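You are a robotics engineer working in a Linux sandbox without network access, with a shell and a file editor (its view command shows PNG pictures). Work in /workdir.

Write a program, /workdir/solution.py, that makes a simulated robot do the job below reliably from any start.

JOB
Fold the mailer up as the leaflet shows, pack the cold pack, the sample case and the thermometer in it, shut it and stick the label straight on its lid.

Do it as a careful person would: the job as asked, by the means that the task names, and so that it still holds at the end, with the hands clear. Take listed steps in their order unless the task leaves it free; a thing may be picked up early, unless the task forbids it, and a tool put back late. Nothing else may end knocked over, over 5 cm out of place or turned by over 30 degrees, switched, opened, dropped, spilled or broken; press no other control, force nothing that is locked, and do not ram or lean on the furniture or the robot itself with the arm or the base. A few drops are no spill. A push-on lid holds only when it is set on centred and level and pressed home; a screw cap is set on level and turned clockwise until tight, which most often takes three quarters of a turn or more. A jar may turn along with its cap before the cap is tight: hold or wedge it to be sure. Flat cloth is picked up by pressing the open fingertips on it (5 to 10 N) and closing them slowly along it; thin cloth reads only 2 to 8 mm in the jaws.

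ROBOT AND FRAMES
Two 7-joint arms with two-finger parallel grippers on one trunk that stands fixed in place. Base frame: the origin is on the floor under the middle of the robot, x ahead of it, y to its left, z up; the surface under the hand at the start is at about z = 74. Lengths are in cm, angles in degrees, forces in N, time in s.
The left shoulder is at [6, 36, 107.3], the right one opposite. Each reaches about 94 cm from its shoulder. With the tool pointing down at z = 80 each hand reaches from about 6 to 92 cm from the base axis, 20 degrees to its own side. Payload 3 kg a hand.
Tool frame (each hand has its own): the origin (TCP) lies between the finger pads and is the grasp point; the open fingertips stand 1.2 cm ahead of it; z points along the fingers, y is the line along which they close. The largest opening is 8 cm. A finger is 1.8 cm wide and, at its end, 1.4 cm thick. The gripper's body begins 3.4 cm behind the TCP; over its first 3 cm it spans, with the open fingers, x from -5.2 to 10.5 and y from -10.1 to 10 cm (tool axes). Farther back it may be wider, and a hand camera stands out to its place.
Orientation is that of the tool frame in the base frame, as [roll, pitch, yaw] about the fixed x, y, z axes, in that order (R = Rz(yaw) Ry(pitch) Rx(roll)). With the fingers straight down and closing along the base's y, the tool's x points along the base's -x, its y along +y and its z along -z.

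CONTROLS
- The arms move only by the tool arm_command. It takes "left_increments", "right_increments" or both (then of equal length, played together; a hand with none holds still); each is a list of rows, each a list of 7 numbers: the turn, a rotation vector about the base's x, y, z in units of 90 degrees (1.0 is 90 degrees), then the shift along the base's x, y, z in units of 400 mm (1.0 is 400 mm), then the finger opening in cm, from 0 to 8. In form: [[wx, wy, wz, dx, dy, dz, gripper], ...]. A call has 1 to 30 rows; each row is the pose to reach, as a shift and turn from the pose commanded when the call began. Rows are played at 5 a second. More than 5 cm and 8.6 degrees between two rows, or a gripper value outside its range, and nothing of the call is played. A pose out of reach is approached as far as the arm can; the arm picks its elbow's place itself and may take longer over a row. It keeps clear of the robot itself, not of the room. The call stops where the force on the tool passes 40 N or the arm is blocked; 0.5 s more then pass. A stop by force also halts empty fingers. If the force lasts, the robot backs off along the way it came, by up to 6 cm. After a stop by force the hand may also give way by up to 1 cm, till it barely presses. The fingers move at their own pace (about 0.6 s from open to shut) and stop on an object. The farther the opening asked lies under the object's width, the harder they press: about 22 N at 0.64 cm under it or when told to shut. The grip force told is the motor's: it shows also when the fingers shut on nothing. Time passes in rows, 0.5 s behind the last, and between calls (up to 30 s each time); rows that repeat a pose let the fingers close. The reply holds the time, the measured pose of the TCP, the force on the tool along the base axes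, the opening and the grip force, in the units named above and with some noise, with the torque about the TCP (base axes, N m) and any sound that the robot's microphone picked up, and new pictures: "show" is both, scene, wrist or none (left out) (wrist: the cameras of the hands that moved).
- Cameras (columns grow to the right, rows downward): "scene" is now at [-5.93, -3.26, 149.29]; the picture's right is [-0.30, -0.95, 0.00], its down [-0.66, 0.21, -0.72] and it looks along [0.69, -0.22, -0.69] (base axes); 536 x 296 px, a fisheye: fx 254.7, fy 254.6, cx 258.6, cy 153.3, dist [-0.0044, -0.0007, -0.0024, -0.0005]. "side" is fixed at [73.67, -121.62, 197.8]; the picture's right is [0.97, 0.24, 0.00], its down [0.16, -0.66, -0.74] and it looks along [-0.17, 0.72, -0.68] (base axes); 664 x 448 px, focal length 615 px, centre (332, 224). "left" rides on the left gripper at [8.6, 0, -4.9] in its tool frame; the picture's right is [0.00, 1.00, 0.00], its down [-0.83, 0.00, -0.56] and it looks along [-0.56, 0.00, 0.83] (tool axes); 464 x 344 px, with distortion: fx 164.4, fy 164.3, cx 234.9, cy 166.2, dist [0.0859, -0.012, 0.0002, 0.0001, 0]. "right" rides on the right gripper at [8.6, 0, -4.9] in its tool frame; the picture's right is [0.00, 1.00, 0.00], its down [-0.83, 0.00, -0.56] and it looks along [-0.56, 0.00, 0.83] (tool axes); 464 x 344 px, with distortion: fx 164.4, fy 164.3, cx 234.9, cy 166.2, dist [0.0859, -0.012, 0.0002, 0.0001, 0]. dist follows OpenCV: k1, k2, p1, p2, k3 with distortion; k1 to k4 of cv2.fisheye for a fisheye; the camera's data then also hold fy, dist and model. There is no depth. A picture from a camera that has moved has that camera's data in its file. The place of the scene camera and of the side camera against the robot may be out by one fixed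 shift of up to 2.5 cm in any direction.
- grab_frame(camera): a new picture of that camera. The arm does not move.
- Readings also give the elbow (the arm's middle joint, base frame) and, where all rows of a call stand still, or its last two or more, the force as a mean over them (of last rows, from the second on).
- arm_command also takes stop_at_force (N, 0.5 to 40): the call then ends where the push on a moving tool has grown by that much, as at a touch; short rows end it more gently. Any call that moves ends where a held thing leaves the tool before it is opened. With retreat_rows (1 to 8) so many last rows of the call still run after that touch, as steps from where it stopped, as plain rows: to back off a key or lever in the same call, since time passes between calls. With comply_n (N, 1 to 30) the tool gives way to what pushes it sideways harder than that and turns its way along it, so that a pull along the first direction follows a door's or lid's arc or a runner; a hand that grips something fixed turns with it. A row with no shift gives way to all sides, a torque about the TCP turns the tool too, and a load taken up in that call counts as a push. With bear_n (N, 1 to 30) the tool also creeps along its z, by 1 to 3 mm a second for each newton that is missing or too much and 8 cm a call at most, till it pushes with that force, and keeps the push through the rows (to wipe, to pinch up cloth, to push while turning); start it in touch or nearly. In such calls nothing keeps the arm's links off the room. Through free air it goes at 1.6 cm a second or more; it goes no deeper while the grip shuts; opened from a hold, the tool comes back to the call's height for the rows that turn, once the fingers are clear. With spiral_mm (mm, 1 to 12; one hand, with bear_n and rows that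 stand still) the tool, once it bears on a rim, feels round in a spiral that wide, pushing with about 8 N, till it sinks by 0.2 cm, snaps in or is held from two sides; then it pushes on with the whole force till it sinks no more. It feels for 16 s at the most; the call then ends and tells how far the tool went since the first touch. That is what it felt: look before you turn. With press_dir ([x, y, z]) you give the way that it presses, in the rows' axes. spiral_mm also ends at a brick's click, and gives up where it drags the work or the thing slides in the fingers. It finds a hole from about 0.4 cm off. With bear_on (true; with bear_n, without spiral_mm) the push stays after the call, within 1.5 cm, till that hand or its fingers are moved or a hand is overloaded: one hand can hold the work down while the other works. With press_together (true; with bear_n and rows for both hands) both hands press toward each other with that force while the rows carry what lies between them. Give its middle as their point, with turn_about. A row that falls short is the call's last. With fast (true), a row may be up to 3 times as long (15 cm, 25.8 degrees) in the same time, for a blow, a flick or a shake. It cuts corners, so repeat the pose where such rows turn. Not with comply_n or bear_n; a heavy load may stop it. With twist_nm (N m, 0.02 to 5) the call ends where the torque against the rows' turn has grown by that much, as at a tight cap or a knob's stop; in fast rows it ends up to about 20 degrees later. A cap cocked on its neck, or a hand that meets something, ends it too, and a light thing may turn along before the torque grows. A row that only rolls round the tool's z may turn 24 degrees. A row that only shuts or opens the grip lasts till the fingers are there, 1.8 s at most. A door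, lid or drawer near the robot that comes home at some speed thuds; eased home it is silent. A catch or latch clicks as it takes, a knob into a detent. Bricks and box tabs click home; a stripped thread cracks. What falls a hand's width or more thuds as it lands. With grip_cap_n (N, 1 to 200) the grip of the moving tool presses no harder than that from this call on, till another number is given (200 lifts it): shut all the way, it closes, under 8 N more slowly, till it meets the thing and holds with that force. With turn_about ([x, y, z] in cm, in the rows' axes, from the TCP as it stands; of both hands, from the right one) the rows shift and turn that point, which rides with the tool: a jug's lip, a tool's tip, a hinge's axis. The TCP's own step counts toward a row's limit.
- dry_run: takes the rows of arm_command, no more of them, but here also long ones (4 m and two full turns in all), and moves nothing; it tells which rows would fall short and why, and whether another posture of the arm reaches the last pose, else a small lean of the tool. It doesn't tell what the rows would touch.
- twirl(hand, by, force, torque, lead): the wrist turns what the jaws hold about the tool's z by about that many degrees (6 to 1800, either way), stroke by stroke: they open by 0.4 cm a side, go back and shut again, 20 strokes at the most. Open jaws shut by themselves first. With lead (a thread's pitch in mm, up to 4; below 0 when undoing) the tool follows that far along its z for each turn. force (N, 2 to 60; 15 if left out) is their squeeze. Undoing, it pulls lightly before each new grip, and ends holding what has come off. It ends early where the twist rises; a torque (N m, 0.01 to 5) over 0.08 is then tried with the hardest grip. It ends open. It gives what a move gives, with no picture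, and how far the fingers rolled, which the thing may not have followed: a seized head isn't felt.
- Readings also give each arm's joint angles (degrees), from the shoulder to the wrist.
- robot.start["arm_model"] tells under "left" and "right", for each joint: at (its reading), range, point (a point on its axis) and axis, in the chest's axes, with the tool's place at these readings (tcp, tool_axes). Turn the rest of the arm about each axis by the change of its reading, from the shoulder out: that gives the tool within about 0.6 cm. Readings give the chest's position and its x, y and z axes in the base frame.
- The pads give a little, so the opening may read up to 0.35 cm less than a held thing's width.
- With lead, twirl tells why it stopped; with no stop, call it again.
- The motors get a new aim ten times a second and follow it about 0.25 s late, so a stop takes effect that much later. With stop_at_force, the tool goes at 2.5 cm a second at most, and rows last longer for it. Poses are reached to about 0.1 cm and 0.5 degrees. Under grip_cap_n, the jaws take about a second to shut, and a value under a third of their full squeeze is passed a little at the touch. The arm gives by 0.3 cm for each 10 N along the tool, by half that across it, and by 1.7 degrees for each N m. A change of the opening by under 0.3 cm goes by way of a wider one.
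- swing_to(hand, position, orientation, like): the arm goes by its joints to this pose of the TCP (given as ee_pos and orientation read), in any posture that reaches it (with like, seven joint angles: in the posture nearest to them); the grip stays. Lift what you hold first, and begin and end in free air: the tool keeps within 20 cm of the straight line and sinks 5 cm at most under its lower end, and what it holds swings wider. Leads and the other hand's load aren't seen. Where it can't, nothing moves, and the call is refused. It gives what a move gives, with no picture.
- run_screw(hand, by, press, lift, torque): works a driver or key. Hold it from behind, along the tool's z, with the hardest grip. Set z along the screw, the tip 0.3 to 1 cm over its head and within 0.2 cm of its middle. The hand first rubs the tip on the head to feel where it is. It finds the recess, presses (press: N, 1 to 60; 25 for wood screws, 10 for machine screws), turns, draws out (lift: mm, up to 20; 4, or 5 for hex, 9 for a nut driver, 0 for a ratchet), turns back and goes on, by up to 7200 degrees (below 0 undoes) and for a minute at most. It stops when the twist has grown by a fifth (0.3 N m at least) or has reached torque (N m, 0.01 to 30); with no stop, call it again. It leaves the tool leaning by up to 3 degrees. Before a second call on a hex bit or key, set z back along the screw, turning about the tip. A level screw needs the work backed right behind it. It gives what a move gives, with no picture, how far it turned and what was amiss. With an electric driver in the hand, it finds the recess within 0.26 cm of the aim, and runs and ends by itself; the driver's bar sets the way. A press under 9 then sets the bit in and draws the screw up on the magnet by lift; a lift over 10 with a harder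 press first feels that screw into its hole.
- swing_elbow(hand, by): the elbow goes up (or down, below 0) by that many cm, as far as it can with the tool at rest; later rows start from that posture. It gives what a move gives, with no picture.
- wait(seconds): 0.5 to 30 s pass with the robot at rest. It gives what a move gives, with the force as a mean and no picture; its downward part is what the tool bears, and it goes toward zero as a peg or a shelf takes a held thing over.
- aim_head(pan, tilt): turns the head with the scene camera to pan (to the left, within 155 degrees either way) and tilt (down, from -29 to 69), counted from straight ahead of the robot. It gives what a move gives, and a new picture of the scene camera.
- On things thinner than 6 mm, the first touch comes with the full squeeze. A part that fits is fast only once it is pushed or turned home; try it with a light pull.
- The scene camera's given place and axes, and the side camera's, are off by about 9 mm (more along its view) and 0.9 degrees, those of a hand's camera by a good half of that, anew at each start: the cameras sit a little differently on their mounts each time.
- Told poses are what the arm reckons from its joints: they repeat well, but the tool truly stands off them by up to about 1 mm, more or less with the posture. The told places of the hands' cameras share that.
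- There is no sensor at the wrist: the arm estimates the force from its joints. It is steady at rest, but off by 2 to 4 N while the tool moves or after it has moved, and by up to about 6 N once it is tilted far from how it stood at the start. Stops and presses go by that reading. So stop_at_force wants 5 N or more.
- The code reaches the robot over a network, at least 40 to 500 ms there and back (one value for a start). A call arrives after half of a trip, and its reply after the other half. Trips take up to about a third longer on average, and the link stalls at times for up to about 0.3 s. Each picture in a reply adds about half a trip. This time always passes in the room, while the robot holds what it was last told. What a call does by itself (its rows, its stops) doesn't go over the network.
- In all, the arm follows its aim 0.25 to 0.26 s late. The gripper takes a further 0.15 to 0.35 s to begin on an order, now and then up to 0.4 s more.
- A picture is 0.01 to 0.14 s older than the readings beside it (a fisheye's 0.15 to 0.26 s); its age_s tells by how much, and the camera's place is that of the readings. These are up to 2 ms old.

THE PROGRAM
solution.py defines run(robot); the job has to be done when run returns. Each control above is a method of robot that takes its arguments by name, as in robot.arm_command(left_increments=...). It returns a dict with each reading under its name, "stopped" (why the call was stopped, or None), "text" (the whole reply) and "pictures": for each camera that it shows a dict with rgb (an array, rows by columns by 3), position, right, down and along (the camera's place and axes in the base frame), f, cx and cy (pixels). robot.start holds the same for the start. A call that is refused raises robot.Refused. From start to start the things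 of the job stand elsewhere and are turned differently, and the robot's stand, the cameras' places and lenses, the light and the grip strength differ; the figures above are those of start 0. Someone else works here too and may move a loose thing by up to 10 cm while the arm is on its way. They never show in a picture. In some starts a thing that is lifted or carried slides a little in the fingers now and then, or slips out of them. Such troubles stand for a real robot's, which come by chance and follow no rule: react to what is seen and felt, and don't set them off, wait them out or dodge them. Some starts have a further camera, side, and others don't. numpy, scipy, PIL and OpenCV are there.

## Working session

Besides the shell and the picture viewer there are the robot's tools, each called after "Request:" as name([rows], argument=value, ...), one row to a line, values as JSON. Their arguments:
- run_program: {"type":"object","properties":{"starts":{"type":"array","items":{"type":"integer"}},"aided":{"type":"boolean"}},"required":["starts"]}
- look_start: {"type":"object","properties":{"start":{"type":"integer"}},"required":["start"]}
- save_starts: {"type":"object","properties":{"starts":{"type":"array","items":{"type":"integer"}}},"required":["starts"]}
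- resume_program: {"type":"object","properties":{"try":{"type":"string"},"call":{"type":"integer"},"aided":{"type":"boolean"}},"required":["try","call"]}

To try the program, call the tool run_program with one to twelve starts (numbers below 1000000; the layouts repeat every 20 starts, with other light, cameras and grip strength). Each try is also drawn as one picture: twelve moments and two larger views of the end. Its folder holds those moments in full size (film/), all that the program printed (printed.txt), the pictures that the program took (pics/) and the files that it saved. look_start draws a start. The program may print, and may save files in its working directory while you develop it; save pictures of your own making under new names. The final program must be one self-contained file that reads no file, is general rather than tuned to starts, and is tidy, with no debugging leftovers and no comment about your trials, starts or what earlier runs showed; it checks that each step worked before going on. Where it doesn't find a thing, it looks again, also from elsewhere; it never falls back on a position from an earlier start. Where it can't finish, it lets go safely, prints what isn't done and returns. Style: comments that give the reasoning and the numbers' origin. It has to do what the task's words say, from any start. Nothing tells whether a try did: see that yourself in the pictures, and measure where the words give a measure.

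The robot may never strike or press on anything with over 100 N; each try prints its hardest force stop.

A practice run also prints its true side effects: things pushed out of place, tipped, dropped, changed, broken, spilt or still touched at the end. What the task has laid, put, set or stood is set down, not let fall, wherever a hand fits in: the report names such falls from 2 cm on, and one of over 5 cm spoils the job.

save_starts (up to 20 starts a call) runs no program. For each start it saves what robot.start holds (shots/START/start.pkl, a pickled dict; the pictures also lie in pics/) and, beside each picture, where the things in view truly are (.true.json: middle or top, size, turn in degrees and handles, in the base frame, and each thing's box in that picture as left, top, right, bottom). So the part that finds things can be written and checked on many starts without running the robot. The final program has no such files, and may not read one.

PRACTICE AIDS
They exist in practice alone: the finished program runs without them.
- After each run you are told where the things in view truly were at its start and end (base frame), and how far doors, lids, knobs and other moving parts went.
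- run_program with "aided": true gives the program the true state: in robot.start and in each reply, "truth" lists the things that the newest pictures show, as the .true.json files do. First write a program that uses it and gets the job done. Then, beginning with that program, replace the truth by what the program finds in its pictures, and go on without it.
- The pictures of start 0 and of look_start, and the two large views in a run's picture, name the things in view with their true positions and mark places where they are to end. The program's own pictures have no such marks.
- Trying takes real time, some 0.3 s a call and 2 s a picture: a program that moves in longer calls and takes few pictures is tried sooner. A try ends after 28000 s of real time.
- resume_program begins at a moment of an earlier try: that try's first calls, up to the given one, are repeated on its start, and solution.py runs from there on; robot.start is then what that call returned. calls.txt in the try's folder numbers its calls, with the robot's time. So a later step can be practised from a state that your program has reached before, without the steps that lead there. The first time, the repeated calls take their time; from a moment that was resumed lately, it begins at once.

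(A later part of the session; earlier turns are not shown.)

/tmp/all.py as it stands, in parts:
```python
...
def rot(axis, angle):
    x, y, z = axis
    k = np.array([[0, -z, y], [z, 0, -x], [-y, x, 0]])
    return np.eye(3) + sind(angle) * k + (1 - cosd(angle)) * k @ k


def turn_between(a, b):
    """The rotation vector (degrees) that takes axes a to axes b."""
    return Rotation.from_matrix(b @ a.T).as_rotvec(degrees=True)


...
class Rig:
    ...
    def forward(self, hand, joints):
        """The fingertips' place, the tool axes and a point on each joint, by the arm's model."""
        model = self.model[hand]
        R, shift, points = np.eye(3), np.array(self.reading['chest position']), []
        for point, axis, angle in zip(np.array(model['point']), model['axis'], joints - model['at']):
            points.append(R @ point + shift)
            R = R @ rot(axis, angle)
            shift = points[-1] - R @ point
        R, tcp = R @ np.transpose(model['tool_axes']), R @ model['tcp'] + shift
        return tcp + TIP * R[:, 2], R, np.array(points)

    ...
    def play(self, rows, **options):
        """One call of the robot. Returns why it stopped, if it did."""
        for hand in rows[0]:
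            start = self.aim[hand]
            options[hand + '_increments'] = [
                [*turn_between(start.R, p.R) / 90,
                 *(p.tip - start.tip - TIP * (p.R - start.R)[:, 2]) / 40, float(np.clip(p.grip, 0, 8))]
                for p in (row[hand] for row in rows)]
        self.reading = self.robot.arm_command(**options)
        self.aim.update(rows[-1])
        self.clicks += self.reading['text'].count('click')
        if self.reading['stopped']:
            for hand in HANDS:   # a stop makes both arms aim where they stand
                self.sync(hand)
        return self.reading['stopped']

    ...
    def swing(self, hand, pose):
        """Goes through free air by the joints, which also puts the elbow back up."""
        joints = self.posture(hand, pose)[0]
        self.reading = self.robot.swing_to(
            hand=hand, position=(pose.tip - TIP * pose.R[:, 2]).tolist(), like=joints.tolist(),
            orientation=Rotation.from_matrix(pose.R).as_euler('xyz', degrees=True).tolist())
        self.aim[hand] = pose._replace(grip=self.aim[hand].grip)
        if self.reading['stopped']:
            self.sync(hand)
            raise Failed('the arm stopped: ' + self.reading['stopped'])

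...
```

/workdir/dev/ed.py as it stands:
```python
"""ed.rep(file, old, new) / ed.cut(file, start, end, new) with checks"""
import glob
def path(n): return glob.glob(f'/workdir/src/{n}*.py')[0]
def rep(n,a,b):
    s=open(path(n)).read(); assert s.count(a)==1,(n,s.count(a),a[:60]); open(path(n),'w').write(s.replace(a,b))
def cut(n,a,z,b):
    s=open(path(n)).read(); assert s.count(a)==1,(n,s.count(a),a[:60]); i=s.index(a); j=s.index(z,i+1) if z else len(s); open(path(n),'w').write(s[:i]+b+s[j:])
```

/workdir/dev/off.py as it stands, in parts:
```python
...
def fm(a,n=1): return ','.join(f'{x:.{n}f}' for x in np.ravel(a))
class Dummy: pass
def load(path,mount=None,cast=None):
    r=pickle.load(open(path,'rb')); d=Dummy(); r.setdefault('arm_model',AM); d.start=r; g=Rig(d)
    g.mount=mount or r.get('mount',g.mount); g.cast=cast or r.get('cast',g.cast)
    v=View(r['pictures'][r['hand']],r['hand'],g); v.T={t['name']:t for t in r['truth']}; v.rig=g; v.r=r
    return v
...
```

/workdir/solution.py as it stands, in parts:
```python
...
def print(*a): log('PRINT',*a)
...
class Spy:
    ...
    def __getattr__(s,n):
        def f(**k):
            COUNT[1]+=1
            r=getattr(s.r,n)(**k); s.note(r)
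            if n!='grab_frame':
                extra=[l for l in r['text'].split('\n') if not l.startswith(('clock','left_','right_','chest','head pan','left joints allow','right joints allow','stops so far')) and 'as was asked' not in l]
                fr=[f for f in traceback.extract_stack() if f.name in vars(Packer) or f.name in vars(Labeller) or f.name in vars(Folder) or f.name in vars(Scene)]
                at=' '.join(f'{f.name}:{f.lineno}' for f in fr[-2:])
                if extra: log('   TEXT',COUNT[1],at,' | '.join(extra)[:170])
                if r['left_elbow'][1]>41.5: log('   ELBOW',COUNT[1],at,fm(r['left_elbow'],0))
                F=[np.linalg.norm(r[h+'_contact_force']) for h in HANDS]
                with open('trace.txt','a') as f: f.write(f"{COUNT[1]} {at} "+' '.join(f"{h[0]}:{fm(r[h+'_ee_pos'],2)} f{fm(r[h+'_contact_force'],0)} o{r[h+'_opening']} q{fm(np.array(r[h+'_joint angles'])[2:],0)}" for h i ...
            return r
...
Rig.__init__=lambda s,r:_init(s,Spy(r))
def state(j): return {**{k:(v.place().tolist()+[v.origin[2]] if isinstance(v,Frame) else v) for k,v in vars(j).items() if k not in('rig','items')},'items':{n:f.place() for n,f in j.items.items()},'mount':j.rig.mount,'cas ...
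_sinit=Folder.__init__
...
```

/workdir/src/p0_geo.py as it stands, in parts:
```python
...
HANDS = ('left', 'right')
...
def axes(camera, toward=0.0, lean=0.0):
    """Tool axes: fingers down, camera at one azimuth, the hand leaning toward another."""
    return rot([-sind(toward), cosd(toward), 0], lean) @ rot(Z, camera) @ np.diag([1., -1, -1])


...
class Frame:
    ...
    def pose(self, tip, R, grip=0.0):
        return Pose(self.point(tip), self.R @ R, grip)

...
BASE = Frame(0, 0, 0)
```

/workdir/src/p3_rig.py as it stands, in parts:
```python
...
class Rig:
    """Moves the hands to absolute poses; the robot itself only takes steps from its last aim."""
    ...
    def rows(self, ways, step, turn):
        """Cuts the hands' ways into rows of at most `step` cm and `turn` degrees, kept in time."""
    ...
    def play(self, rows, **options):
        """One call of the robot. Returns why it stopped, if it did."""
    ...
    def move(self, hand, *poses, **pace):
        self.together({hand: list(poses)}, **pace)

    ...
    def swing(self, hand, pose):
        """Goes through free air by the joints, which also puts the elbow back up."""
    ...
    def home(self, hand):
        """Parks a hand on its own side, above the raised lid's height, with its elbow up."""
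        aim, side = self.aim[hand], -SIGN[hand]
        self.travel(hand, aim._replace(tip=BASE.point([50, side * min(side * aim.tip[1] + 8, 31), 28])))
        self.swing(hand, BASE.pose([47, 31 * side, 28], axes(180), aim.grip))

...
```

```bash
cd /workdir; grep -n "ELBOW" runs/072_start2[78]/log.txt | head -6; grep -n "FAIL" runs/072_start*/log.txt | cut -c1-220 | head -40
```

```text
runs/072_start27/log.txt:38:   ELBOW 205 fold_back_wall:1176 -0,42,139
runs/072_start27/log.txt:43:   ELBOW 216 fold_left_ears:1265 fold_ears:1200 27,45,130
runs/072_start27/log.txt:48:   ELBOW 221 back_off:1664 27,45,130
runs/072_start27/log.txt:50:   ELBOW 222 back_off:1660 let_go:1050 27,45,130
runs/072_start27/log.txt:52:   ELBOW 223 back_off:1660 let_go:1051 27,45,130
runs/072_start27/log.txt:54:   ELBOW 224 back_off:1660 let_go:1052 27,45,130
runs/072_start20/log.txt:18:FAIL Failed('the arm stopped: stopped in row 6 (left hand): the arm was blocked (forearm on something outside); the commanded pose is now the measured one') fold_back_wall:1160 home:591 travel
runs/072_start20/log.txt:28:FAIL Refused('it found no way there; nothing moved') fold_back_wall:1162 hold_for:1072 take_front:1023 swing:580 f:1736 call:67 _answer:53
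runs/072_start20/log.txt:38:FAIL Refused('it found no way there; nothing moved') fold_back_wall:1162 hold_for:1072 take_front:1023 swing:580 f:1736 call:67 _answer:53
runs/072_start23/log.txt:12:FAIL Failed('the arm stopped: stopped (left hand): the arm was blocked (forearm on something outside); the commanded pose is now the measured one') make_way:1419 leave_wall:1356 rise:542 trave
runs/072_start23/log.txt:118:FAIL Failed('the arm stopped: stopped in row 7 (left hand): the arm was blocked; the commanded pose is now the measured one') fold_back_wall:1160 home:591 travel:534 move:523 together:507
runs/072_start23/log.txt:132:FAIL Failed('the arm stopped: stopped (left hand): the arm was blocked; the commanded pose is now the measured one') fold_back_wall:1162 hold_for:1072 take_front:1025 approach:1001 watch:981 
runs/072_start23/log.txt:170:FAIL OutOfReach('a pose is out of reach') fold_back_wall:1170 stand:1167 move:523 together:514
runs/072_start27/log.txt:21:FAIL OutOfReach('a pose is out of reach') fold_back_wall:1162 hold_for:1072 take_front:1041 move:523 together:514
runs/072_start27/log.txt:30:FAIL OutOfReach('a pose is out of reach') fold_back_wall:1170 stand:1167 move:523 together:514
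runs/072_start27/log.txt:44:FAIL Failed('the arm stopped: stopped in row 10 (left hand): the arm was blocked (forearm on something outside); the commanded pose is now the measured one') fold_left_ears:1265 fold_ears:1200
runs/072_start27/log.txt:100:FAIL PicklingError("Can't pickle <class '<run_path>.Pose'>: import of module '<run_path>' failed") pack:1450 approach:1001 watch:981 look_at:613 look:1762
runs/072_start28/log.txt:25:FAIL Failed('the arm stopped: stopped in row 10 (left hand): the arm was blocked (forearm on something outside); the commanded pose is now the measured one') fold_left_ears:1265 fold_ears:1200
runs/072_start28/log.txt:64:FAIL Failed('the arm stopped: stopped in row 1 (left hand): the force on the tool passed its limit at 40 N (the readings are from after the stop); the commanded pose is now the measured one') 
runs/072_start28/log.txt:74:FAIL Failed('the mailer is not clearly in sight') lock_left_side:1286 check:994 watch:985
runs/072_start28/log.txt:84:FAIL Failed('the mailer is not clearly in sight') lock_left_side:1286 check:994 watch:985
runs/072_start29/log.txt:48:FAIL PicklingError("Can't pickle <class '<run_path>.Pose'>: import of module '<run_path>' failed") pack:1450 approach:1001 watch:981 look_at:613 look:1762
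runs/072_start34/log.txt:50:FAIL PicklingError("Can't pickle <class '<run_path>.Pose'>: import of module '<run_path>' failed") pack:1450 approach:1001 watch:981 look_at:613 look:1762
```

```bash
cd /workdir; cat > dev/e.py <<'EOF'
from ed import *
rep('dbg',"if k not in('rig','items')},","if k not in('rig','items','picked_at')},")
rep('dbg',"'stops so far'))","'stops so far','hardest press'))")
rep('dbg',"            if n!='grab_frame':\n","""            if n!='grab_frame':
                with open('moves.pkl','ab') as f: pickle.dump((n,k,{a:b for a,b in r.items() if a not in('pictures','truth')}),f)
""")
EOF
cd dev && python3 e.py && cd .. && cat src/p0_geo.py src/p1_model.py src/p2_vision.py src/p3_rig.py > solution.py && cat >> solution.py <<'EOF'
import pickle
class Spy:
    def __init__(s,r): s.r=r; s.start=r.start; s.Refused=r.Refused
    def __getattr__(s,n):
        def f(**k):
            r=getattr(s.r,n)(**k)
            with open('moves.pkl','ab') as f: pickle.dump((n,k,{a:b for a,b in r.items() if a not in('pictures','truth')}),f)
            return r
        return f
def run(robot):
    rig=Rig(Spy(robot)); rng=np.random.default_rng(0)
    pickle.dump(robot.start['arm_model'],open('am.pkl','wb'))
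    for h in HANDS: rig.home(h)
    h='right'
    for i in range(14):
        try:
            for j in range(4):
                p=BASE.pose([rng.uniform(36,60),rng.uniform(-35,-3),rng.uniform(24,34)],axes(rng.uniform(120,240),rng.uniform(0,360),rng.uniform(0,35)),8)
                if i%3==0:
                    for row in rig.rows({h:[p]},4,8): rig.play([row])
                else: rig.move(h,p)
                if j==2: rig.move(h,p,rest=10)
            rig.reading=rig.robot.swing_elbow(hand=h,by=10); print(rig.reading['text'])
            rig.move(h,p,rest=2)
        except (Failed,robot.Refused) as e: print(i,e)
        rig.swing(h,BASE.pose([47,-31,28],axes(180),8))
EOF
```

```text
(no output)
```

Request:
run_program(starts=[9], aided=true)

```text
start 9: the program ran to its end; ended at 309 s after 248 calls; force stops 0; side effects: none; picture: runs/073_start9/film.png
truly, at the start (base frame, cm): mailer middle [51.7, -2.7, 74.1], turned -85.0 degrees; cold pack middle [73.6, 22.5, 74.9], turned -68.0 degrees; mailer inside top [52.1, -2.6, 74.3], turned -85.0 degrees; sample case middle [61.6, 32.1, 75.0], turned -71.0 degrees; thermometer middle [43.3, 40.1, 74.8], turned -149.0 degrees; label middle [49.9, -40.9, 81.5], turned -92.0 degrees; mailer right wall top middle [53.2, -19.6, 74.1], turned to 0.0 degrees (shut 90.0, open 0.0); mailer right outer wall middle [52.9, -16.1, 74.1], turned to 0.0 degrees (shut 90.0, open 0.0); mailer right inner wall middle [53.5, -23.0, 74.1], turned to 0.0 degrees (shut 90.0, open 0.0); mailer right back ear middle [62.2, -14.7, 74.1], turned to 0.0 degrees (shut 90.0, open 0.0); mailer right front ear middle [43.4, -16.3, 74.1], turned to -0.0 degrees (shut 90.0, open 0.0); mailer left inner wall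 middle [49.9, 17.7, 74.1], turned to 0.0 degrees (shut 90.0, open 0.0); mailer left wall top middle [50.2, 14.3, 74.1], turned to 0.0 degrees (shut 90.0, open 0.0); mailer left outer wall middle [50.5, 10.8, 74.1], turned to 0.0 degrees (shut 90.0, open 0.0); mailer back wall middle [61.2, -1.8, 74.1], turned to -0.0 degrees (shut 90.0, open 0.0); mailer front wall middle [42.2, -3.5, 74.1], turned to 0.0 degrees (shut 90.0, open 0.0)
truly, at the end (base frame, cm): mailer middle [51.7, -2.7, 74.1], turned -85.0 degrees; cold pack middle [73.6, 22.5, 74.9], turned -68.0 degrees; mailer inside top [52.1, -2.6, 74.3], turned -85.0 degrees; sample case middle [61.6, 32.1, 75.0], turned -71.0 degrees; thermometer middle [43.3, 40.1, 74.8], turned -149.0 degrees; label middle [49.9, -40.9, 81.5], turned -92.0 degrees; label feeder middle [53.5, -41.1, 77.7], turned -92.0 degrees; mailer right inner wall middle [53.5, -23.0, 74.1], turned to 0.0 degrees (shut 90.0, open 0.0); mailer right wall top middle [53.2, -19.6, 74.1], turned to 0.0 degrees (shut 90.0, open 0.0); mailer left inner wall middle [49.9, 17.7, 74.1], turned to 0.0 degrees (shut 90.0, open 0.0); mailer right front ear middle [43.4, -16.3, 74.1], turned to -0.0 degrees (shut 90.0, open 0.0); mailer right outer wall middle [52.9, -16.1, 74.1], turned to 0.0 degrees (shut 90.0, open 0.0); mailer left wall top middle [50.2, 14.3, 74.1], turned to 0.0 degrees (shut 90.0, open 0.0); mailer left outer wall middle [50.5, 10.8, 74.1], turned to 0.0 degrees (shut 90.0, open 0.0); mailer right back ear middle [62.2, -14.7, 74.1], turned to 0.0 degrees (shut 90.0, open 0.0); mailer left front ear middle [41.2, 9.3, 74.1], turned to -0.0 degrees (shut 90.0, open 0.0)
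truly, parts that move: mailer right wall top turns from 90 (shut) to 0 (open) degrees: 0 at the start, 0 to 0 on the way, 0 at the end; mailer right outer wall turns from 90 (shut) to 0 (open) degrees: 0 at the start, 0 to 0 on the way, 0 at the end; mailer right inner wall turns from 90 (shut) to 0 (open) degrees: 0 at the start, 0 to 0 on the way, 0 at the end; mailer right back ear turns from 90 (shut) to 0 (open) degrees: 0 at the start, 0 to 0 on the way, 0 at the end; mailer right front ear turns from 90 (shut) to 0 (open) degrees: -0 at the start, -0 to -0 on the way, -0 at the end; mailer left inner wall turns from 90 (shut) to 0 (open) degrees: 0 at the start, 0 to 0 on the way, 0 at the end; mailer left wall top turns from 90 (shut) to 0 (open) degrees: 0 at the start, 0 to 0 on the way, 0 at the end; mailer left outer wall turns from 90 (shut) to 0 (open) degrees: 0 at the start, 0 to 0 on the way, 0 at the end
h, approached as far as the arm can: row 1
chest position: [-0.0, 0.01, 107.29]
chest axes: [[1.0, 0.0, 0.0], [0.0, 1.0, 0.0], [0.0, 0.0, 1.0]]
head pan, tilt: [16.9, 49.2]
clock: 255.7
left_ee_pos: [47.0, 30.99, 103.23]
left_orientation: [179.9, -0.1, 179.9]
left_contact_force: [1.4, 0.6, 0.1]
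left_torque: [-0.27, -0.1, -0.02]
left_opening: 7.99
left_grip_force: 0.1
left_joint angles: [4.8, -20.6, 2.2, 146.5, 0.9, 54.2, 6.2]
left_elbow: [2.6, 35.99, 139.8]
right_ee_pos: [57.76, -19.28, 107.76]
right_orientation: [-153.3, -3.7, -156.8]
right_contact_force: [-1.1, 1.0, -0.3]
right_torque: [-0.11, 0.04, 0.12]
right_opening: 7.99
right_grip_force: 0.0
right_joint angles: [5.9, 1.9, 20.4, 116.4, -29.1, 69.7, 14.5]
right_elbow: [14.4, -32.2, 138.59]
right hand out of reach, approached as far as the arm can: row 1
chest position: [-0.0, 0.01, 107.29]
chest axes: [[1.0, 0.0, 0.0], [0.0, 1.0, 0.0], [0.0, 0.0, 1.0]]
head pan, tilt: [16.9, 49.2]
clock: 290.0
left_ee_pos: [47.02, 31.0, 103.21]
left_orientation: [179.9, -0.1, 179.9]
left_contact_force: [1.3, -0.7, -1.7]
left_torque: [-0.04, -0.11, -0.3]
left_opening: 7.99
left_grip_force: 0.1
left_joint angles: [4.8, -20.6, 2.2, 146.5, 0.9, 54.2, 6.2]
left_elbow: [2.6, 35.99, 139.8]
right_ee_pos: [48.9, -8.76, 109.14]
right_orientation: [-166.5, -2.4, 162.0]
right_contact_force: [-0.7, 1.3, 0.6]
right_torque: [-0.04, -0.15, 0.2]
right_opening: 7.99
right_grip_force: 0.0
right_joint angles: [40.5, -0.4, -5.7, 114.0, -6.5, 78.7, 54.4]
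right_elbow: [12.62, -31.4, 139.0]
right hand out of reach, approached as far as the arm can: row 1
chest position: [-0.0, 0.01, 107.29]
chest axes: [[1.0, 0.0, 0.0], [0.0, 1.0, 0.0], [0.0, 0.0, 1.0]]
head pan, tilt: [16.9, 49.2]
clock: 305.1
left_ee_pos: [47.02, 30.99, 103.2]
left_orientation: [179.9, -0.1, 179.9]
left_contact_force: [2.1, 0.2, -1.1]
left_torque: [-0.29, 0.04, -0.1]
left_opening: 7.99
left_grip_force: 0.0
left_joint angles: [4.8, -20.6, 2.2, 146.5, 0.9, 54.2, 6.2]
left_elbow: [2.6, 35.99, 139.8]
right_ee_pos: [58.99, -28.1, 104.08]
right_orientation: [-151.8, 13.2, 126.0]
right_contact_force: [-1.3, 1.3, 0.5]
right_torque: [0.06, -0.2, 0.24]
right_opening: 7.99
right_grip_force: 0.1
right_joint angles: [8.2, 13.0, 8.5, 105.1, -22.2, 86.3, 80.5]
right_elbow: [20.7, -32.61, 136.19]
right hand out of reach, approached as far as the arm can: row 1
chest position: [-0.0, 0.01, 107.29]
chest axes: [[1.0, 0.0, 0.0], [0.0, 1.0, 0.0], [0.0, 0.0, 1.0]]
head pan, tilt: [16.9, 49.2]
```

```bash
cd /workdir/dev; cat > v.py <<'EOF'
from off import *
def moves(p):
    f=open(p,'rb'); out=[]
    while True:
        try: out.append(pickle.load(f))
        except EOFError: return out
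M=moves('../runs/073_start9/moves.pkl'); am=pickle.load(open('../runs/073_start9/am.pkl','rb'))
d=Dummy(); d.start={**M[0][2],'arm_model':am}; rig=Rig(d); h='right'
def jac(q):
    t0,R0,_=rig.forward(h,q); J=[]
    for i in range(7):
        t,R,_=rig.forward(h,q+np.eye(7)[i]*.01); J.append(np.r_[t-t0,turn_between(R0,R)]/.01)
    return np.array(J).T
for i in range(4,60):
    q0,q1=[np.array(M[k][2][h+'_joint angles']) for k in (i-1,i)]
    n=np.linalg.svd(jac((q0+q1)/2))[2][-1]; n*=np.sign(n[2])
    print(M[i][0][:7],len(M[i][1].get(h+'_increments',[])),fm(q0,0),'|',fm(q1-q0),'| null',fm(n,2),f'{n@(q1-q0):.2f}',fm(M[i][2][h+'_elbow'],0), f"{M[i][2]['clock']-M[i-1][2]['clock']:.1f}")
EOF
python3 v.py
```

```text
arm_com 1 7,-21,0,147,0,54,7 | -0.2,2.8,-0.2,-2.6,3.4,2.4,3.9 | null -0.67,0.00,0.66,-0.00,0.26,0.01,-0.21 0.10 4,-36,140 0.8
arm_com 1 7,-18,-0,144,3,56,11 | -0.2,2.3,-0.3,-2.0,3.1,1.7,3.8 | null -0.69,0.00,0.67,-0.00,0.22,0.02,-0.18 -0.01 5,-36,140 0.8
arm_com 1 6,-16,-0,142,6,58,15 | -0.3,2.6,-0.3,-2.1,3.4,1.8,4.3 | null -0.70,0.00,0.68,-0.01,0.19,0.02,-0.15 0.06 7,-36,140 0.8
arm_com 1 6,-13,-1,140,10,60,19 | -0.3,2.2,-0.4,-1.8,3.5,1.6,3.8 | null -0.70,0.00,0.68,-0.01,0.15,0.03,-0.12 0.07 8,-36,140 0.8
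arm_com 1 6,-11,-1,138,13,62,23 | -0.3,2.4,-0.6,-1.8,3.8,1.5,3.4 | null -0.71,0.00,0.69,-0.01,0.12,0.03,-0.10 -0.01 10,-36,140 1.0
arm_com 1 6,-8,-2,136,17,63,26 | -0.3,2.0,-0.4,-1.4,3.6,1.1,3.7 | null -0.71,0.00,0.70,-0.01,0.09,0.03,-0.07 0.04 11,-36,140 0.8
arm_com 1 5,-6,-2,135,21,64,30 | -0.3,1.6,-0.4,-1.0,3.7,0.8,3.8 | null -0.71,0.00,0.70,-0.01,0.07,0.02,-0.05 0.01 12,-36,139 0.8
arm_com 1 5,-5,-2,134,24,65,34 | -0.3,1.8,-0.5,-0.8,4.0,0.6,3.7 | null -0.71,0.00,0.70,-0.00,0.04,0.02,-0.03 -0.07 13,-36,139 0.8
arm_com 1 5,-3,-3,133,28,66,37 | -0.3,1.4,-0.3,-0.4,4.0,0.2,3.6 | null -0.71,0.00,0.70,-0.00,0.03,0.01,-0.02 0.04 13,-36,139 0.8
arm_com 1 4,-2,-3,133,32,66,41 | 0.9,0.1,1.0,-0.9,-2.1,0.3,-4.3 | null -0.71,0.00,0.71,-0.00,0.02,0.01,-0.01 0.09 13,-36,139 0.8
arm_com 1 5,-1,-2,132,30,66,37 | 0.9,-0.1,0.9,-0.8,-2.2,0.3,-4.4 | null -0.71,0.00,0.71,-0.00,0.02,0.01,-0.01 0.02 13,-35,139 0.8
arm_com 1 6,-2,-1,131,28,66,32 | 1.0,0.3,1.0,-1.2,-2.4,0.6,-4.4 | null -0.71,0.00,0.71,-0.00,0.02,0.01,-0.01 0.02 14,-35,139 0.9
arm_com 1 7,-1,-0,130,26,67,28 | 0.9,-0.2,0.9,-0.7,-2.2,0.1,-4.0 | null -0.71,0.00,0.71,-0.00,0.02,0.01,-0.01 0.01 13,-35,139 0.8
arm_com 1 8,-1,0,129,24,67,24 | 1.0,-0.1,1.0,-0.6,-2.3,-0.1,-4.2 | null -0.71,0.00,0.71,-0.00,0.02,0.01,-0.01 0.01 13,-35,139 0.8
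arm_com 1 9,-2,2,128,21,67,20 | 0.9,0.0,0.9,-0.6,-2.0,-0.1,-4.5 | null -0.71,-0.00,0.71,-0.00,0.02,0.01,-0.01 0.02 13,-34,139 0.8
arm_com 1 10,-2,2,128,19,67,15 | 1.0,-0.3,1.0,-0.4,-2.2,-0.4,-4.3 | null -0.71,-0.00,0.70,-0.00,0.02,0.01,-0.02 0.02 13,-34,139 0.8
arm_com 1 11,-2,3,128,17,66,11 | 0.9,-0.4,1.0,-0.2,-2.1,-0.6,-4.1 | null -0.71,-0.00,0.70,-0.00,0.02,0.01,-0.02 0.09 13,-34,139 0.8
arm_com 1 12,-2,4,127,15,66,7 | 1.0,-0.2,1.0,-0.2,-2.2,-0.9,-4.4 | null -0.71,-0.00,0.70,-0.00,0.03,0.01,-0.02 0.03 13,-34,139 0.8
arm_com 1 13,-2,5,127,13,65,2 | 0.9,-0.6,0.9,0.0,-2.1,-0.9,-4.2 | null -0.71,-0.00,0.70,-0.00,0.03,0.01,-0.03 0.03 12,-34,139 0.8
arm_com 1 14,-3,6,127,11,64,-2 | 1.0,-0.2,0.9,0.0,-2.1,-1.0,-4.7 | null -0.71,-0.00,0.70,-0.00,0.04,0.01,-0.03 -0.02 12,-33,139 0.8
arm_com 1 15,-3,7,127,9,63,-6 | 0.8,-0.5,0.8,0.1,-1.8,-1.3,-4.3 | null -0.71,-0.01,0.70,-0.00,0.05,0.01,-0.04 0.06 12,-33,139 1.0
arm_com 1 16,-4,8,127,7,62,-11 | 1.0,-0.5,0.9,0.3,-2.0,-1.6,-4.3 | null -0.71,-0.01,0.70,-0.00,0.05,0.00,-0.04 -0.01 11,-33,139 0.8
arm_com 1 16,-4,9,128,5,60,-15 | 0.8,-0.5,0.7,0.5,-2.0,-1.7,-4.7 | null -0.71,-0.01,0.70,-0.00,0.06,0.00,-0.05 0.02 11,-33,140 0.8
arm_com 1 17,-5,10,128,3,58,-20 | 0.8,-0.4,0.8,0.3,-1.9,-1.7,-4.6 | null -0.71,-0.01,0.70,-0.00,0.07,0.00,-0.05 0.10 11,-33,140 0.8
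arm_com 1 18,-5,10,128,1,57,-24 | -1.3,-0.4,-1.2,-0.1,1.3,1.6,4.4 | null -0.71,-0.01,0.70,-0.00,0.08,0.00,-0.06 -0.06 11,-33,140 0.8
arm_com 1 17,-6,9,128,2,58,-20 | -1.4,0.4,-1.0,-1.1,0.8,2.5,4.7 | null -0.71,-0.01,0.70,-0.00,0.07,0.00,-0.06 0.09 11,-33,140 0.8
arm_com 1 15,-5,8,127,3,61,-15 | -1.5,0.3,-1.3,-0.7,1.4,1.7,4.3 | null -0.71,-0.01,0.70,-0.00,0.07,0.00,-0.05 0.04 11,-34,140 0.8
arm_com 1 14,-5,7,126,4,63,-11 | -1.3,0.3,-1.1,-0.7,0.6,1.8,4.8 | null -0.71,-0.01,0.70,-0.00,0.06,0.00,-0.05 -0.03 11,-34,139 0.9
arm_com 1 13,-4,6,126,5,64,-6 | -1.4,0.6,-1.2,-1.1,1.2,2.0,4.6 | null -0.71,-0.00,0.70,-0.00,0.05,0.00,-0.04 0.04 12,-34,139 0.9
arm_com 1 11,-4,5,125,6,66,-2 | -1.5,0.4,-1.3,-0.8,1.2,1.3,4.3 | null -0.71,-0.00,0.70,-0.00,0.05,0.00,-0.04 0.06 12,-34,139 0.8
arm_com 1 10,-4,3,124,7,68,3 | -1.4,0.6,-1.2,-1.1,0.9,1.8,4.9 | null -0.71,-0.00,0.70,-0.00,0.04,0.00,-0.03 0.05 12,-35,139 0.8
arm_com 1 8,-3,2,123,8,70,8 | -1.4,0.9,-1.3,-1.5,1.2,1.8,4.5 | null -0.71,-0.00,0.70,-0.00,0.03,0.00,-0.02 0.02 13,-35,139 0.8
arm_com 1 7,-2,1,121,10,71,12 | -1.4,0.7,-1.3,-1.0,0.9,1.3,4.7 | null -0.71,0.00,0.70,-0.00,0.02,0.00,-0.02 0.03 14,-35,139 0.8
arm_com 1 6,-1,-0,120,10,73,17 | -1.4,0.7,-1.3,-1.1,1.5,1.0,4.5 | null -0.71,0.00,0.71,-0.00,0.01,0.00,-0.01 0.05 14,-36,139 0.8
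arm_com 1 4,-1,-2,119,12,74,21 | -1.3,1.0,-1.3,-1.4,1.0,1.5,4.8 | null -0.71,0.00,0.71,-0.00,0.00,0.00,-0.00 -0.00 14,-36,139 0.8
arm_com 1 3,0,-3,118,13,75,26 | -1.3,1.2,-1.3,-1.7,1.2,1.4,4.9 | null -0.71,-0.00,0.71,0.00,-0.01,-0.00,0.01 0.02 15,-36,139 0.8
arm_com 11 2,2,-4,116,14,76,31 | 0.0,-0.1,0.0,0.1,-0.1,-0.1,-0.2 | null -0.70,-0.00,0.71,0.00,-0.02,-0.00,0.01 -0.00 15,-36,139 2.8
arm_com 1 2,2,-4,116,14,76,31 | 1.3,-6.9,1.3,11.1,2.4,-9.2,1.4 | null -0.71,0.00,0.70,-0.00,0.02,0.01,-0.02 -0.06 11,-36,139 0.8
arm_com 1 3,-5,-3,127,16,67,32 | 1.4,-6.0,1.6,9.8,3.3,-8.6,1.0 | null -0.71,0.01,0.69,-0.01,0.11,0.03,-0.08 0.02 8,-36,140 0.8
arm_com 1 4,-11,-2,137,20,59,33 | 1.9,-5.6,2.3,9.2,3.8,-8.9,1.2 | null -0.69,0.00,0.67,-0.01,0.19,0.06,-0.15 0.11 5,-36,140 0.8
arm_com 1 6,-17,1,146,24,50,34 | 2.8,-5.2,2.3,8.5,5.2,-8.6,0.7 | null -0.66,-0.00,0.66,-0.02,0.29,0.09,-0.21 0.01 2,-36,140 1.1
arm_com 1 9,-22,3,155,29,41,35 | 4.2,-4.0,3.0,7.5,6.5,-9.5,0.8 | null -0.61,-0.01,0.63,-0.04,0.38,0.13,-0.27 0.12 -1,-37,139 0.8
swing_e 0 13,-26,6,162,35,32,36 | -0.1,0.0,0.0,-0.1,-0.1,0.3,0.0 | null -0.58,-0.01,0.61,-0.04,0.42,0.15,-0.30 0.06 -1,-37,139 0.9
arm_com 3 13,-26,6,162,35,32,36 | 0.1,0.0,0.0,0.0,0.0,0.0,0.0 | null -0.58,-0.01,0.62,-0.04,0.42,0.15,-0.30 -0.06 -1,-37,139 1.2
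swing_t 0 13,-26,6,162,35,32,36 | -8.3,5.3,-4.1,-15.2,-34.2,21.8,-29.8 | null -0.62,-0.01,0.64,-0.02,0.36,0.07,-0.27 0.02 2,-36,140 1.7
arm_com 8 5,-21,2,147,1,54,6 | 21.4,-1.2,-16.4,-4.2,16.8,-6.8,-62.6 | null -0.66,0.03,0.64,-0.01,0.31,0.04,-0.24 -4.78 3,-40,140 2.2
arm_com 5 26,-22,-14,143,18,47,-56 | -10.9,11.5,15.5,1.7,-20.1,-11.5,48.2 | null -0.66,0.02,0.66,-0.01,0.29,0.02,-0.21 1.60 8,-35,140 1.6
arm_com 6 15,-11,1,144,-2,35,-8 | 2.7,-3.0,16.1,-10.3,5.3,12.3,58.8 | null -0.68,-0.02,0.68,-0.00,0.22,0.00,-0.16 0.89 5,-34,140 1.9
arm_com 11 18,-14,17,134,3,48,50 | 0.0,0.0,-0.1,0.0,0.2,-0.1,-0.1 | null -0.69,-0.05,0.66,-0.00,0.23,0.01,-0.17 -0.00 5,-34,140 2.8
arm_com 9 18,-14,17,134,3,48,50 | -3.4,7.6,-9.6,-3.2,-22.5,20.2,-66.0 | null -0.71,-0.03,0.68,0.00,0.14,-0.02,-0.11 -0.77 10,-34,140 2.4
swing_e 0 15,-6,8,131,-19,68,-16 | 0.0,0.0,0.1,0.0,0.0,0.0,0.3 | null -0.71,-0.01,0.70,0.00,0.07,-0.02,-0.06 0.05 10,-34,140 0.9
arm_com 3 15,-6,8,131,-19,68,-15 | 0.0,0.0,0.0,0.0,0.0,0.0,0.0 | null -0.71,-0.01,0.70,0.00,0.07,-0.02,-0.06 0.00 10,-34,140 1.2
swing_t 0 15,-6,8,131,-19,68,-15 | -7.1,-14.7,-8.1,15.8,19.2,-13.9,22.7 | null -0.70,-0.01,0.68,0.01,0.17,-0.03,-0.14 0.25 2,-36,140 1.6
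arm_com 7 8,-21,-0,147,-0,54,7 | 7.8,-2.5,23.6,-5.8,12.7,7.8,54.6 | null -0.67,-0.05,0.64,-0.01,0.29,0.03,-0.23 1.27 -0,-34,139 2.1
arm_com 9 15,-23,23,141,12,62,62 | -1.1,-3.0,-27.9,9.5,-17.0,-5.4,-85.4 | null -0.66,-0.04,0.63,-0.00,0.31,0.02,-0.25 -0.50 -0,-38,139 2.4
arm_com 5 14,-26,-5,150,-4,56,-23 | -9.8,7.0,19.3,0.6,-20.0,-5.9,48.2 | null -0.65,-0.03,0.65,0.02,0.30,-0.06,-0.24 1.54 3,-34,140 1.6
```

```bash
cd /workdir/dev; cat t13.py; cat >> off.py <<'EOF'

def moves(p):
    f=open(glob.glob(f'/workdir/runs/{p}/moves.pkl')[0],'rb'); out=[]
    while True:
        try: out.append(pickle.load(f))
        except EOFError: return out
EOF
cat > v.py <<'EOF'
from off import *
M=moves('073_start9'); am=pickle.load(open('../runs/073_start9/am.pkl','rb'))
d=Dummy(); d.start={**M[0][2],'arm_model':am}; rig=Rig(d); h='right'
def fk(q):
    model=am[h]; R,shift,points,ax=np.eye(3),np.array(rig.reading['chest position']),[],[]
    for point,axis,angle in zip(np.array(model['point']),model['axis'],q-model['at']):
        points.append(R@point+shift); ax.append(R@axis); R=R@rot(axis,angle); shift=points[-1]-R@point
    R,tcp=R@np.transpose(model['tool_axes']),R@model['tcp']+shift
    return tcp,R,np.array(points),np.c_[np.radians(np.cross(ax,tcp-points)),ax].T
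for i in range(4,len(M)):
    n,k,r=M[i]
    q0,q1=[np.array(M[j][2][h+'_joint angles']) for j in (i-1,i)]
    if n=='swing_elbow': print('elbow',fm(M[i-1][2][h+'_elbow']),fm(r[h+'_elbow']),fm(np.subtract(r[h+'_ee_pos'],M[i-1][2][h+'_ee_pos']),2),round(r['clock']-M[i-1][2]['clock'],1))
    if n=='swing_to': print('swing',fm(q1-k['like']))
    if n!='arm_command' or len(k[h+'_increments'])<4: continue
    q=q0.copy(); t0,R0,_,_=fk(q)
    for row in k[h+'_increments']:
        t=t0+40*np.array(row[3:6]); R=Rotation.from_rotvec(np.array(row[:3])*90,degrees=True).as_matrix()@R0
        for _ in range(3):
            a,b,_,J=fk(q); q=q+np.linalg.pinv(J)@np.r_[t-a,turn_between(b,R)]
    if abs(q-q1).max()>1.5: print(i,fm(q0,0),'->',fm(q1,0),'err',fm(q-q1),fm(fk(q)[2][3]-r[h+'_elbow']), [l for l in r['text'].split('\n') if 'reach' in l])
EOF
python3 v.py; grep -n -A3 "FAIL OutOf" ../runs/072_start27/log.txt | cut -c1-200 | head; grep "out of reach" ../runs/072_start2[37]/log.txt | cut -c1-260 | head -8
```

```text
from off import *
from lay import truth
v=load('/workdir/runs/044_start20/k001.pkl'); ims=[]
EDGE=[29,22,36,21,22,22,37,22,22,34,24,22,21,29,32,28,21,32,24,33]
for s in range(20):
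    T=truth(s); j=Packer(v.rig); fr=lambda n,z=74:Frame(*T[n]['centre'][:2],T[n]['yaw'],z)
    j.edge=EDGE[s]; j.leaflet=j.edge+47; j.wall=53; j.leaflet_end=24; j.box=fr('mailer'); j.label=fr('label',81.5); j.items={n:fr(n) for n in ITEMS}
    place=j.box.place(); out=[f"fw{j.crowding(place,ROOM['front wall']):.0f}"]
    if s==3: place=j.roomy(place,ROOM['front wall'],12)
    room=distance_to(GRID,j.box,[rect(-5,5,-16,0)])
    for step in list(ROOM)[1:]:
        w=j.way(place,step); R=FLAT if step=='back wall' else FLAPS
        for place in [place]+w:
            if step not in('box','right flap'): room=np.minimum(room,distance_to(GRID,Frame(*place),R))
        c=max([j.crowding(p,R) for p in w]+[0])*(step!='box'); g=j.crowding(place,ROOM[step])
        out.append((fm(place[:2],0) if w else '-')+(f' way{c:.1f}' if c>.3 else '')+(f' goal{g:.1f}' if g>.3 else ''))
    for n in sorted(j.items,key=lambda n:-j.items[n].origin[1]):
        m=lambda:room[distance_to(GRID,j.items[n],footprint(n))<.5].min()
        if m()<1:
            sp=j.free_spot(n,room); j.items[n]=Frame(*sp[:2],j.items[n].yaw); out.append(f'{n[0]}>{fm(sp[:2],0)}({m():.0f})')
    print(s,' | '.join(out))
elbow -0.6,-36.6,139.3 -0.6,-36.6,139.3 0.02,-0.01,0.04 0.9
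swing -2.1,-0.3,2.0,0.3,0.9,-0.3,-0.8
49 5,-21,2,147,1,54,6 -> 26,-22,-14,143,18,47,-56 err -1.8,-0.1,1.6,0.3,1.5,-0.1,-1.1 -0.2,0.3,-0.0 []
elbow 10.4,-33.7,139.6 10.4,-33.7,139.6 -0.01,0.04,0.03 0.9
swing 0.6,-0.1,-0.5,0.1,-0.2,-0.1,0.5
elbow 1.1,-35.4,139.6 1.2,-35.4,139.6 0.00,0.01,-0.02 0.9
swing 0.0,-0.1,-0.0,0.1,0.1,-0.0,-0.0
elbow 29.8,-27.9,128.2 29.7,-27.9,128.2 -0.01,0.03,0.04 0.9
swing -0.8,0.0,0.8,-0.1,0.4,0.2,-0.6
elbow 10.3,-33.8,139.6 10.2,-33.8,139.6 -0.02,0.03,0.01 1.0
swing -0.3,-0.1,0.3,-0.0,0.1,-0.0,-0.2
elbow 15.2,-34.1,138.6 15.2,-34.1,138.6 -0.12,0.05,0.01 0.9
swing -0.3,0.1,0.3,-0.1,0.3,0.3,-0.5
elbow 16.8,-28.5,137.2 16.8,-28.5,137.2 0.00,0.02,0.01 0.9
swing -1.3,0.0,1.4,-0.0,0.7,-0.1,-0.5
elbow 13.5,-30.0,138.5 13.6,-30.0,138.5 0.05,0.02,0.00 0.8
swing 0.4,0.1,-0.2,-0.2,-0.2,0.2,0.3
158 13,-23,14,148,-11,32,87 -> 31,-18,-8,147,-5,64,-1 err 1.6,0.1,-1.6,-0.2,-0.3,0.2,0.5 0.3,-0.2,-0.1 []
elbow 5.0,-38.0,139.9 5.0,-37.9,139.9 0.02,0.00,0.00 0.9
swing 0.1,0.0,-0.0,-0.1,-0.1,0.1,-0.0
elbow -9.8,-34.9,135.9 -6.2,-39.6,137.4 -0.03,0.01,0.00 1.4
swing -0.2,-0.1,0.3,-0.0,0.1,0.1,-0.0
elbow 12.1,-32.7,139.2 12.2,-32.7,139.2 -0.02,-0.02,0.02 0.9
swing 0.0,0.0,-0.0,-0.2,0.2,0.4,-0.0
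elbow 14.4,-32.2,138.6 14.4,-32.2,138.6 0.01,0.01,-0.03 0.9
swing -1.2,-0.2,1.3,0.1,0.7,-0.0,-0.2
elbow 12.7,-31.4,138.9 12.6,-31.4,139.0 -0.06,-0.05,0.04 0.9
swing -0.2,0.0,0.1,-0.1,0.3,-0.0,-0.0
elbow 20.8,-32.6,136.2 20.7,-32.6,136.2 0.00,0.00,-0.02 1.0
swing -1.2,0.1,1.2,-0.1,0.4,0.1,-0.4
21:FAIL OutOfReach('a pose is out of reach') fold_back_wall:1162 hold_for:1072 take_front:1041 move:523 together:514
22-  truth FW=104 [33.8, -3.5, 74.3] -99.0
23-PRINT Could not fold the back wall: a pose is out of reach.
24-   TEXT 140 back_off:1664 right hand out of reach, approached as far as the arm can: row 1 (row 1: joint 3, 6 at its end (1 is at the shoulder); short by 2.4 cm and 1.0 degrees)
--
30:FAIL OutOfReach('a pose is out of reach') fold_back_wall:1170 stand:1167 move:523 together:514
31-  truth BW=4 FW=72 L=6 [37.2, -2.8, 75.9] -90.0
32-PRINT Could not fold the back wall: a pose is out of reach.
33-== 3 fold the back wall call 177 t=325
../runs/072_start23/log.txt:   TEXT 44 make_way:1419 leave_wall:1356 left hand out of reach, approached as far as the arm can: row 2 (row 2: joint 4 at its end (1 is at the shoulder); short by 3.5 cm and 0.0 degrees)
../runs/072_start23/log.txt:   TEXT 187 fold_back_wall:1170 right hand out of reach, approached as far as the arm can: row 13 (row 13: joint 5, 6 at its end (1 is at the shoulder); short by 1.3 cm and 0.0 degrees) | hardest press 
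../runs/072_start23/log.txt:FAIL OutOfReach('a pose is out of reach') fold_back_wall:1170 stand:1167 move:523 together:514
../runs/072_start23/log.txt:PRINT Could not fold the back wall: a pose is out of reach.
../runs/072_start23/log.txt:   TEXT 198 back_off:1660 let_go:1051 right hand out of reach, approached as far as the arm can: row 1 (row 1: joint 5, 6 at its end (1 is at the shoulder); short by 2.6 cm and 0.0 degrees) | hardest press of
../runs/072_start27/log.txt:   TEXT 132 hold_for:1072 take_front:1041 right hand out of reach, approached as far as the arm can: row 13 (row 13: joint 3, 6 at its end (1 is at the shoulder); short by 0.6 cm and 6.0 degrees)
../runs/072_start27/log.txt:FAIL OutOfReach('a pose is out of reach') fold_back_wall:1162 hold_for:1072 take_front:1041 move:523 together:514
../runs/072_start27/log.txt:PRINT Could not fold the back wall: a pose is out of reach.
```

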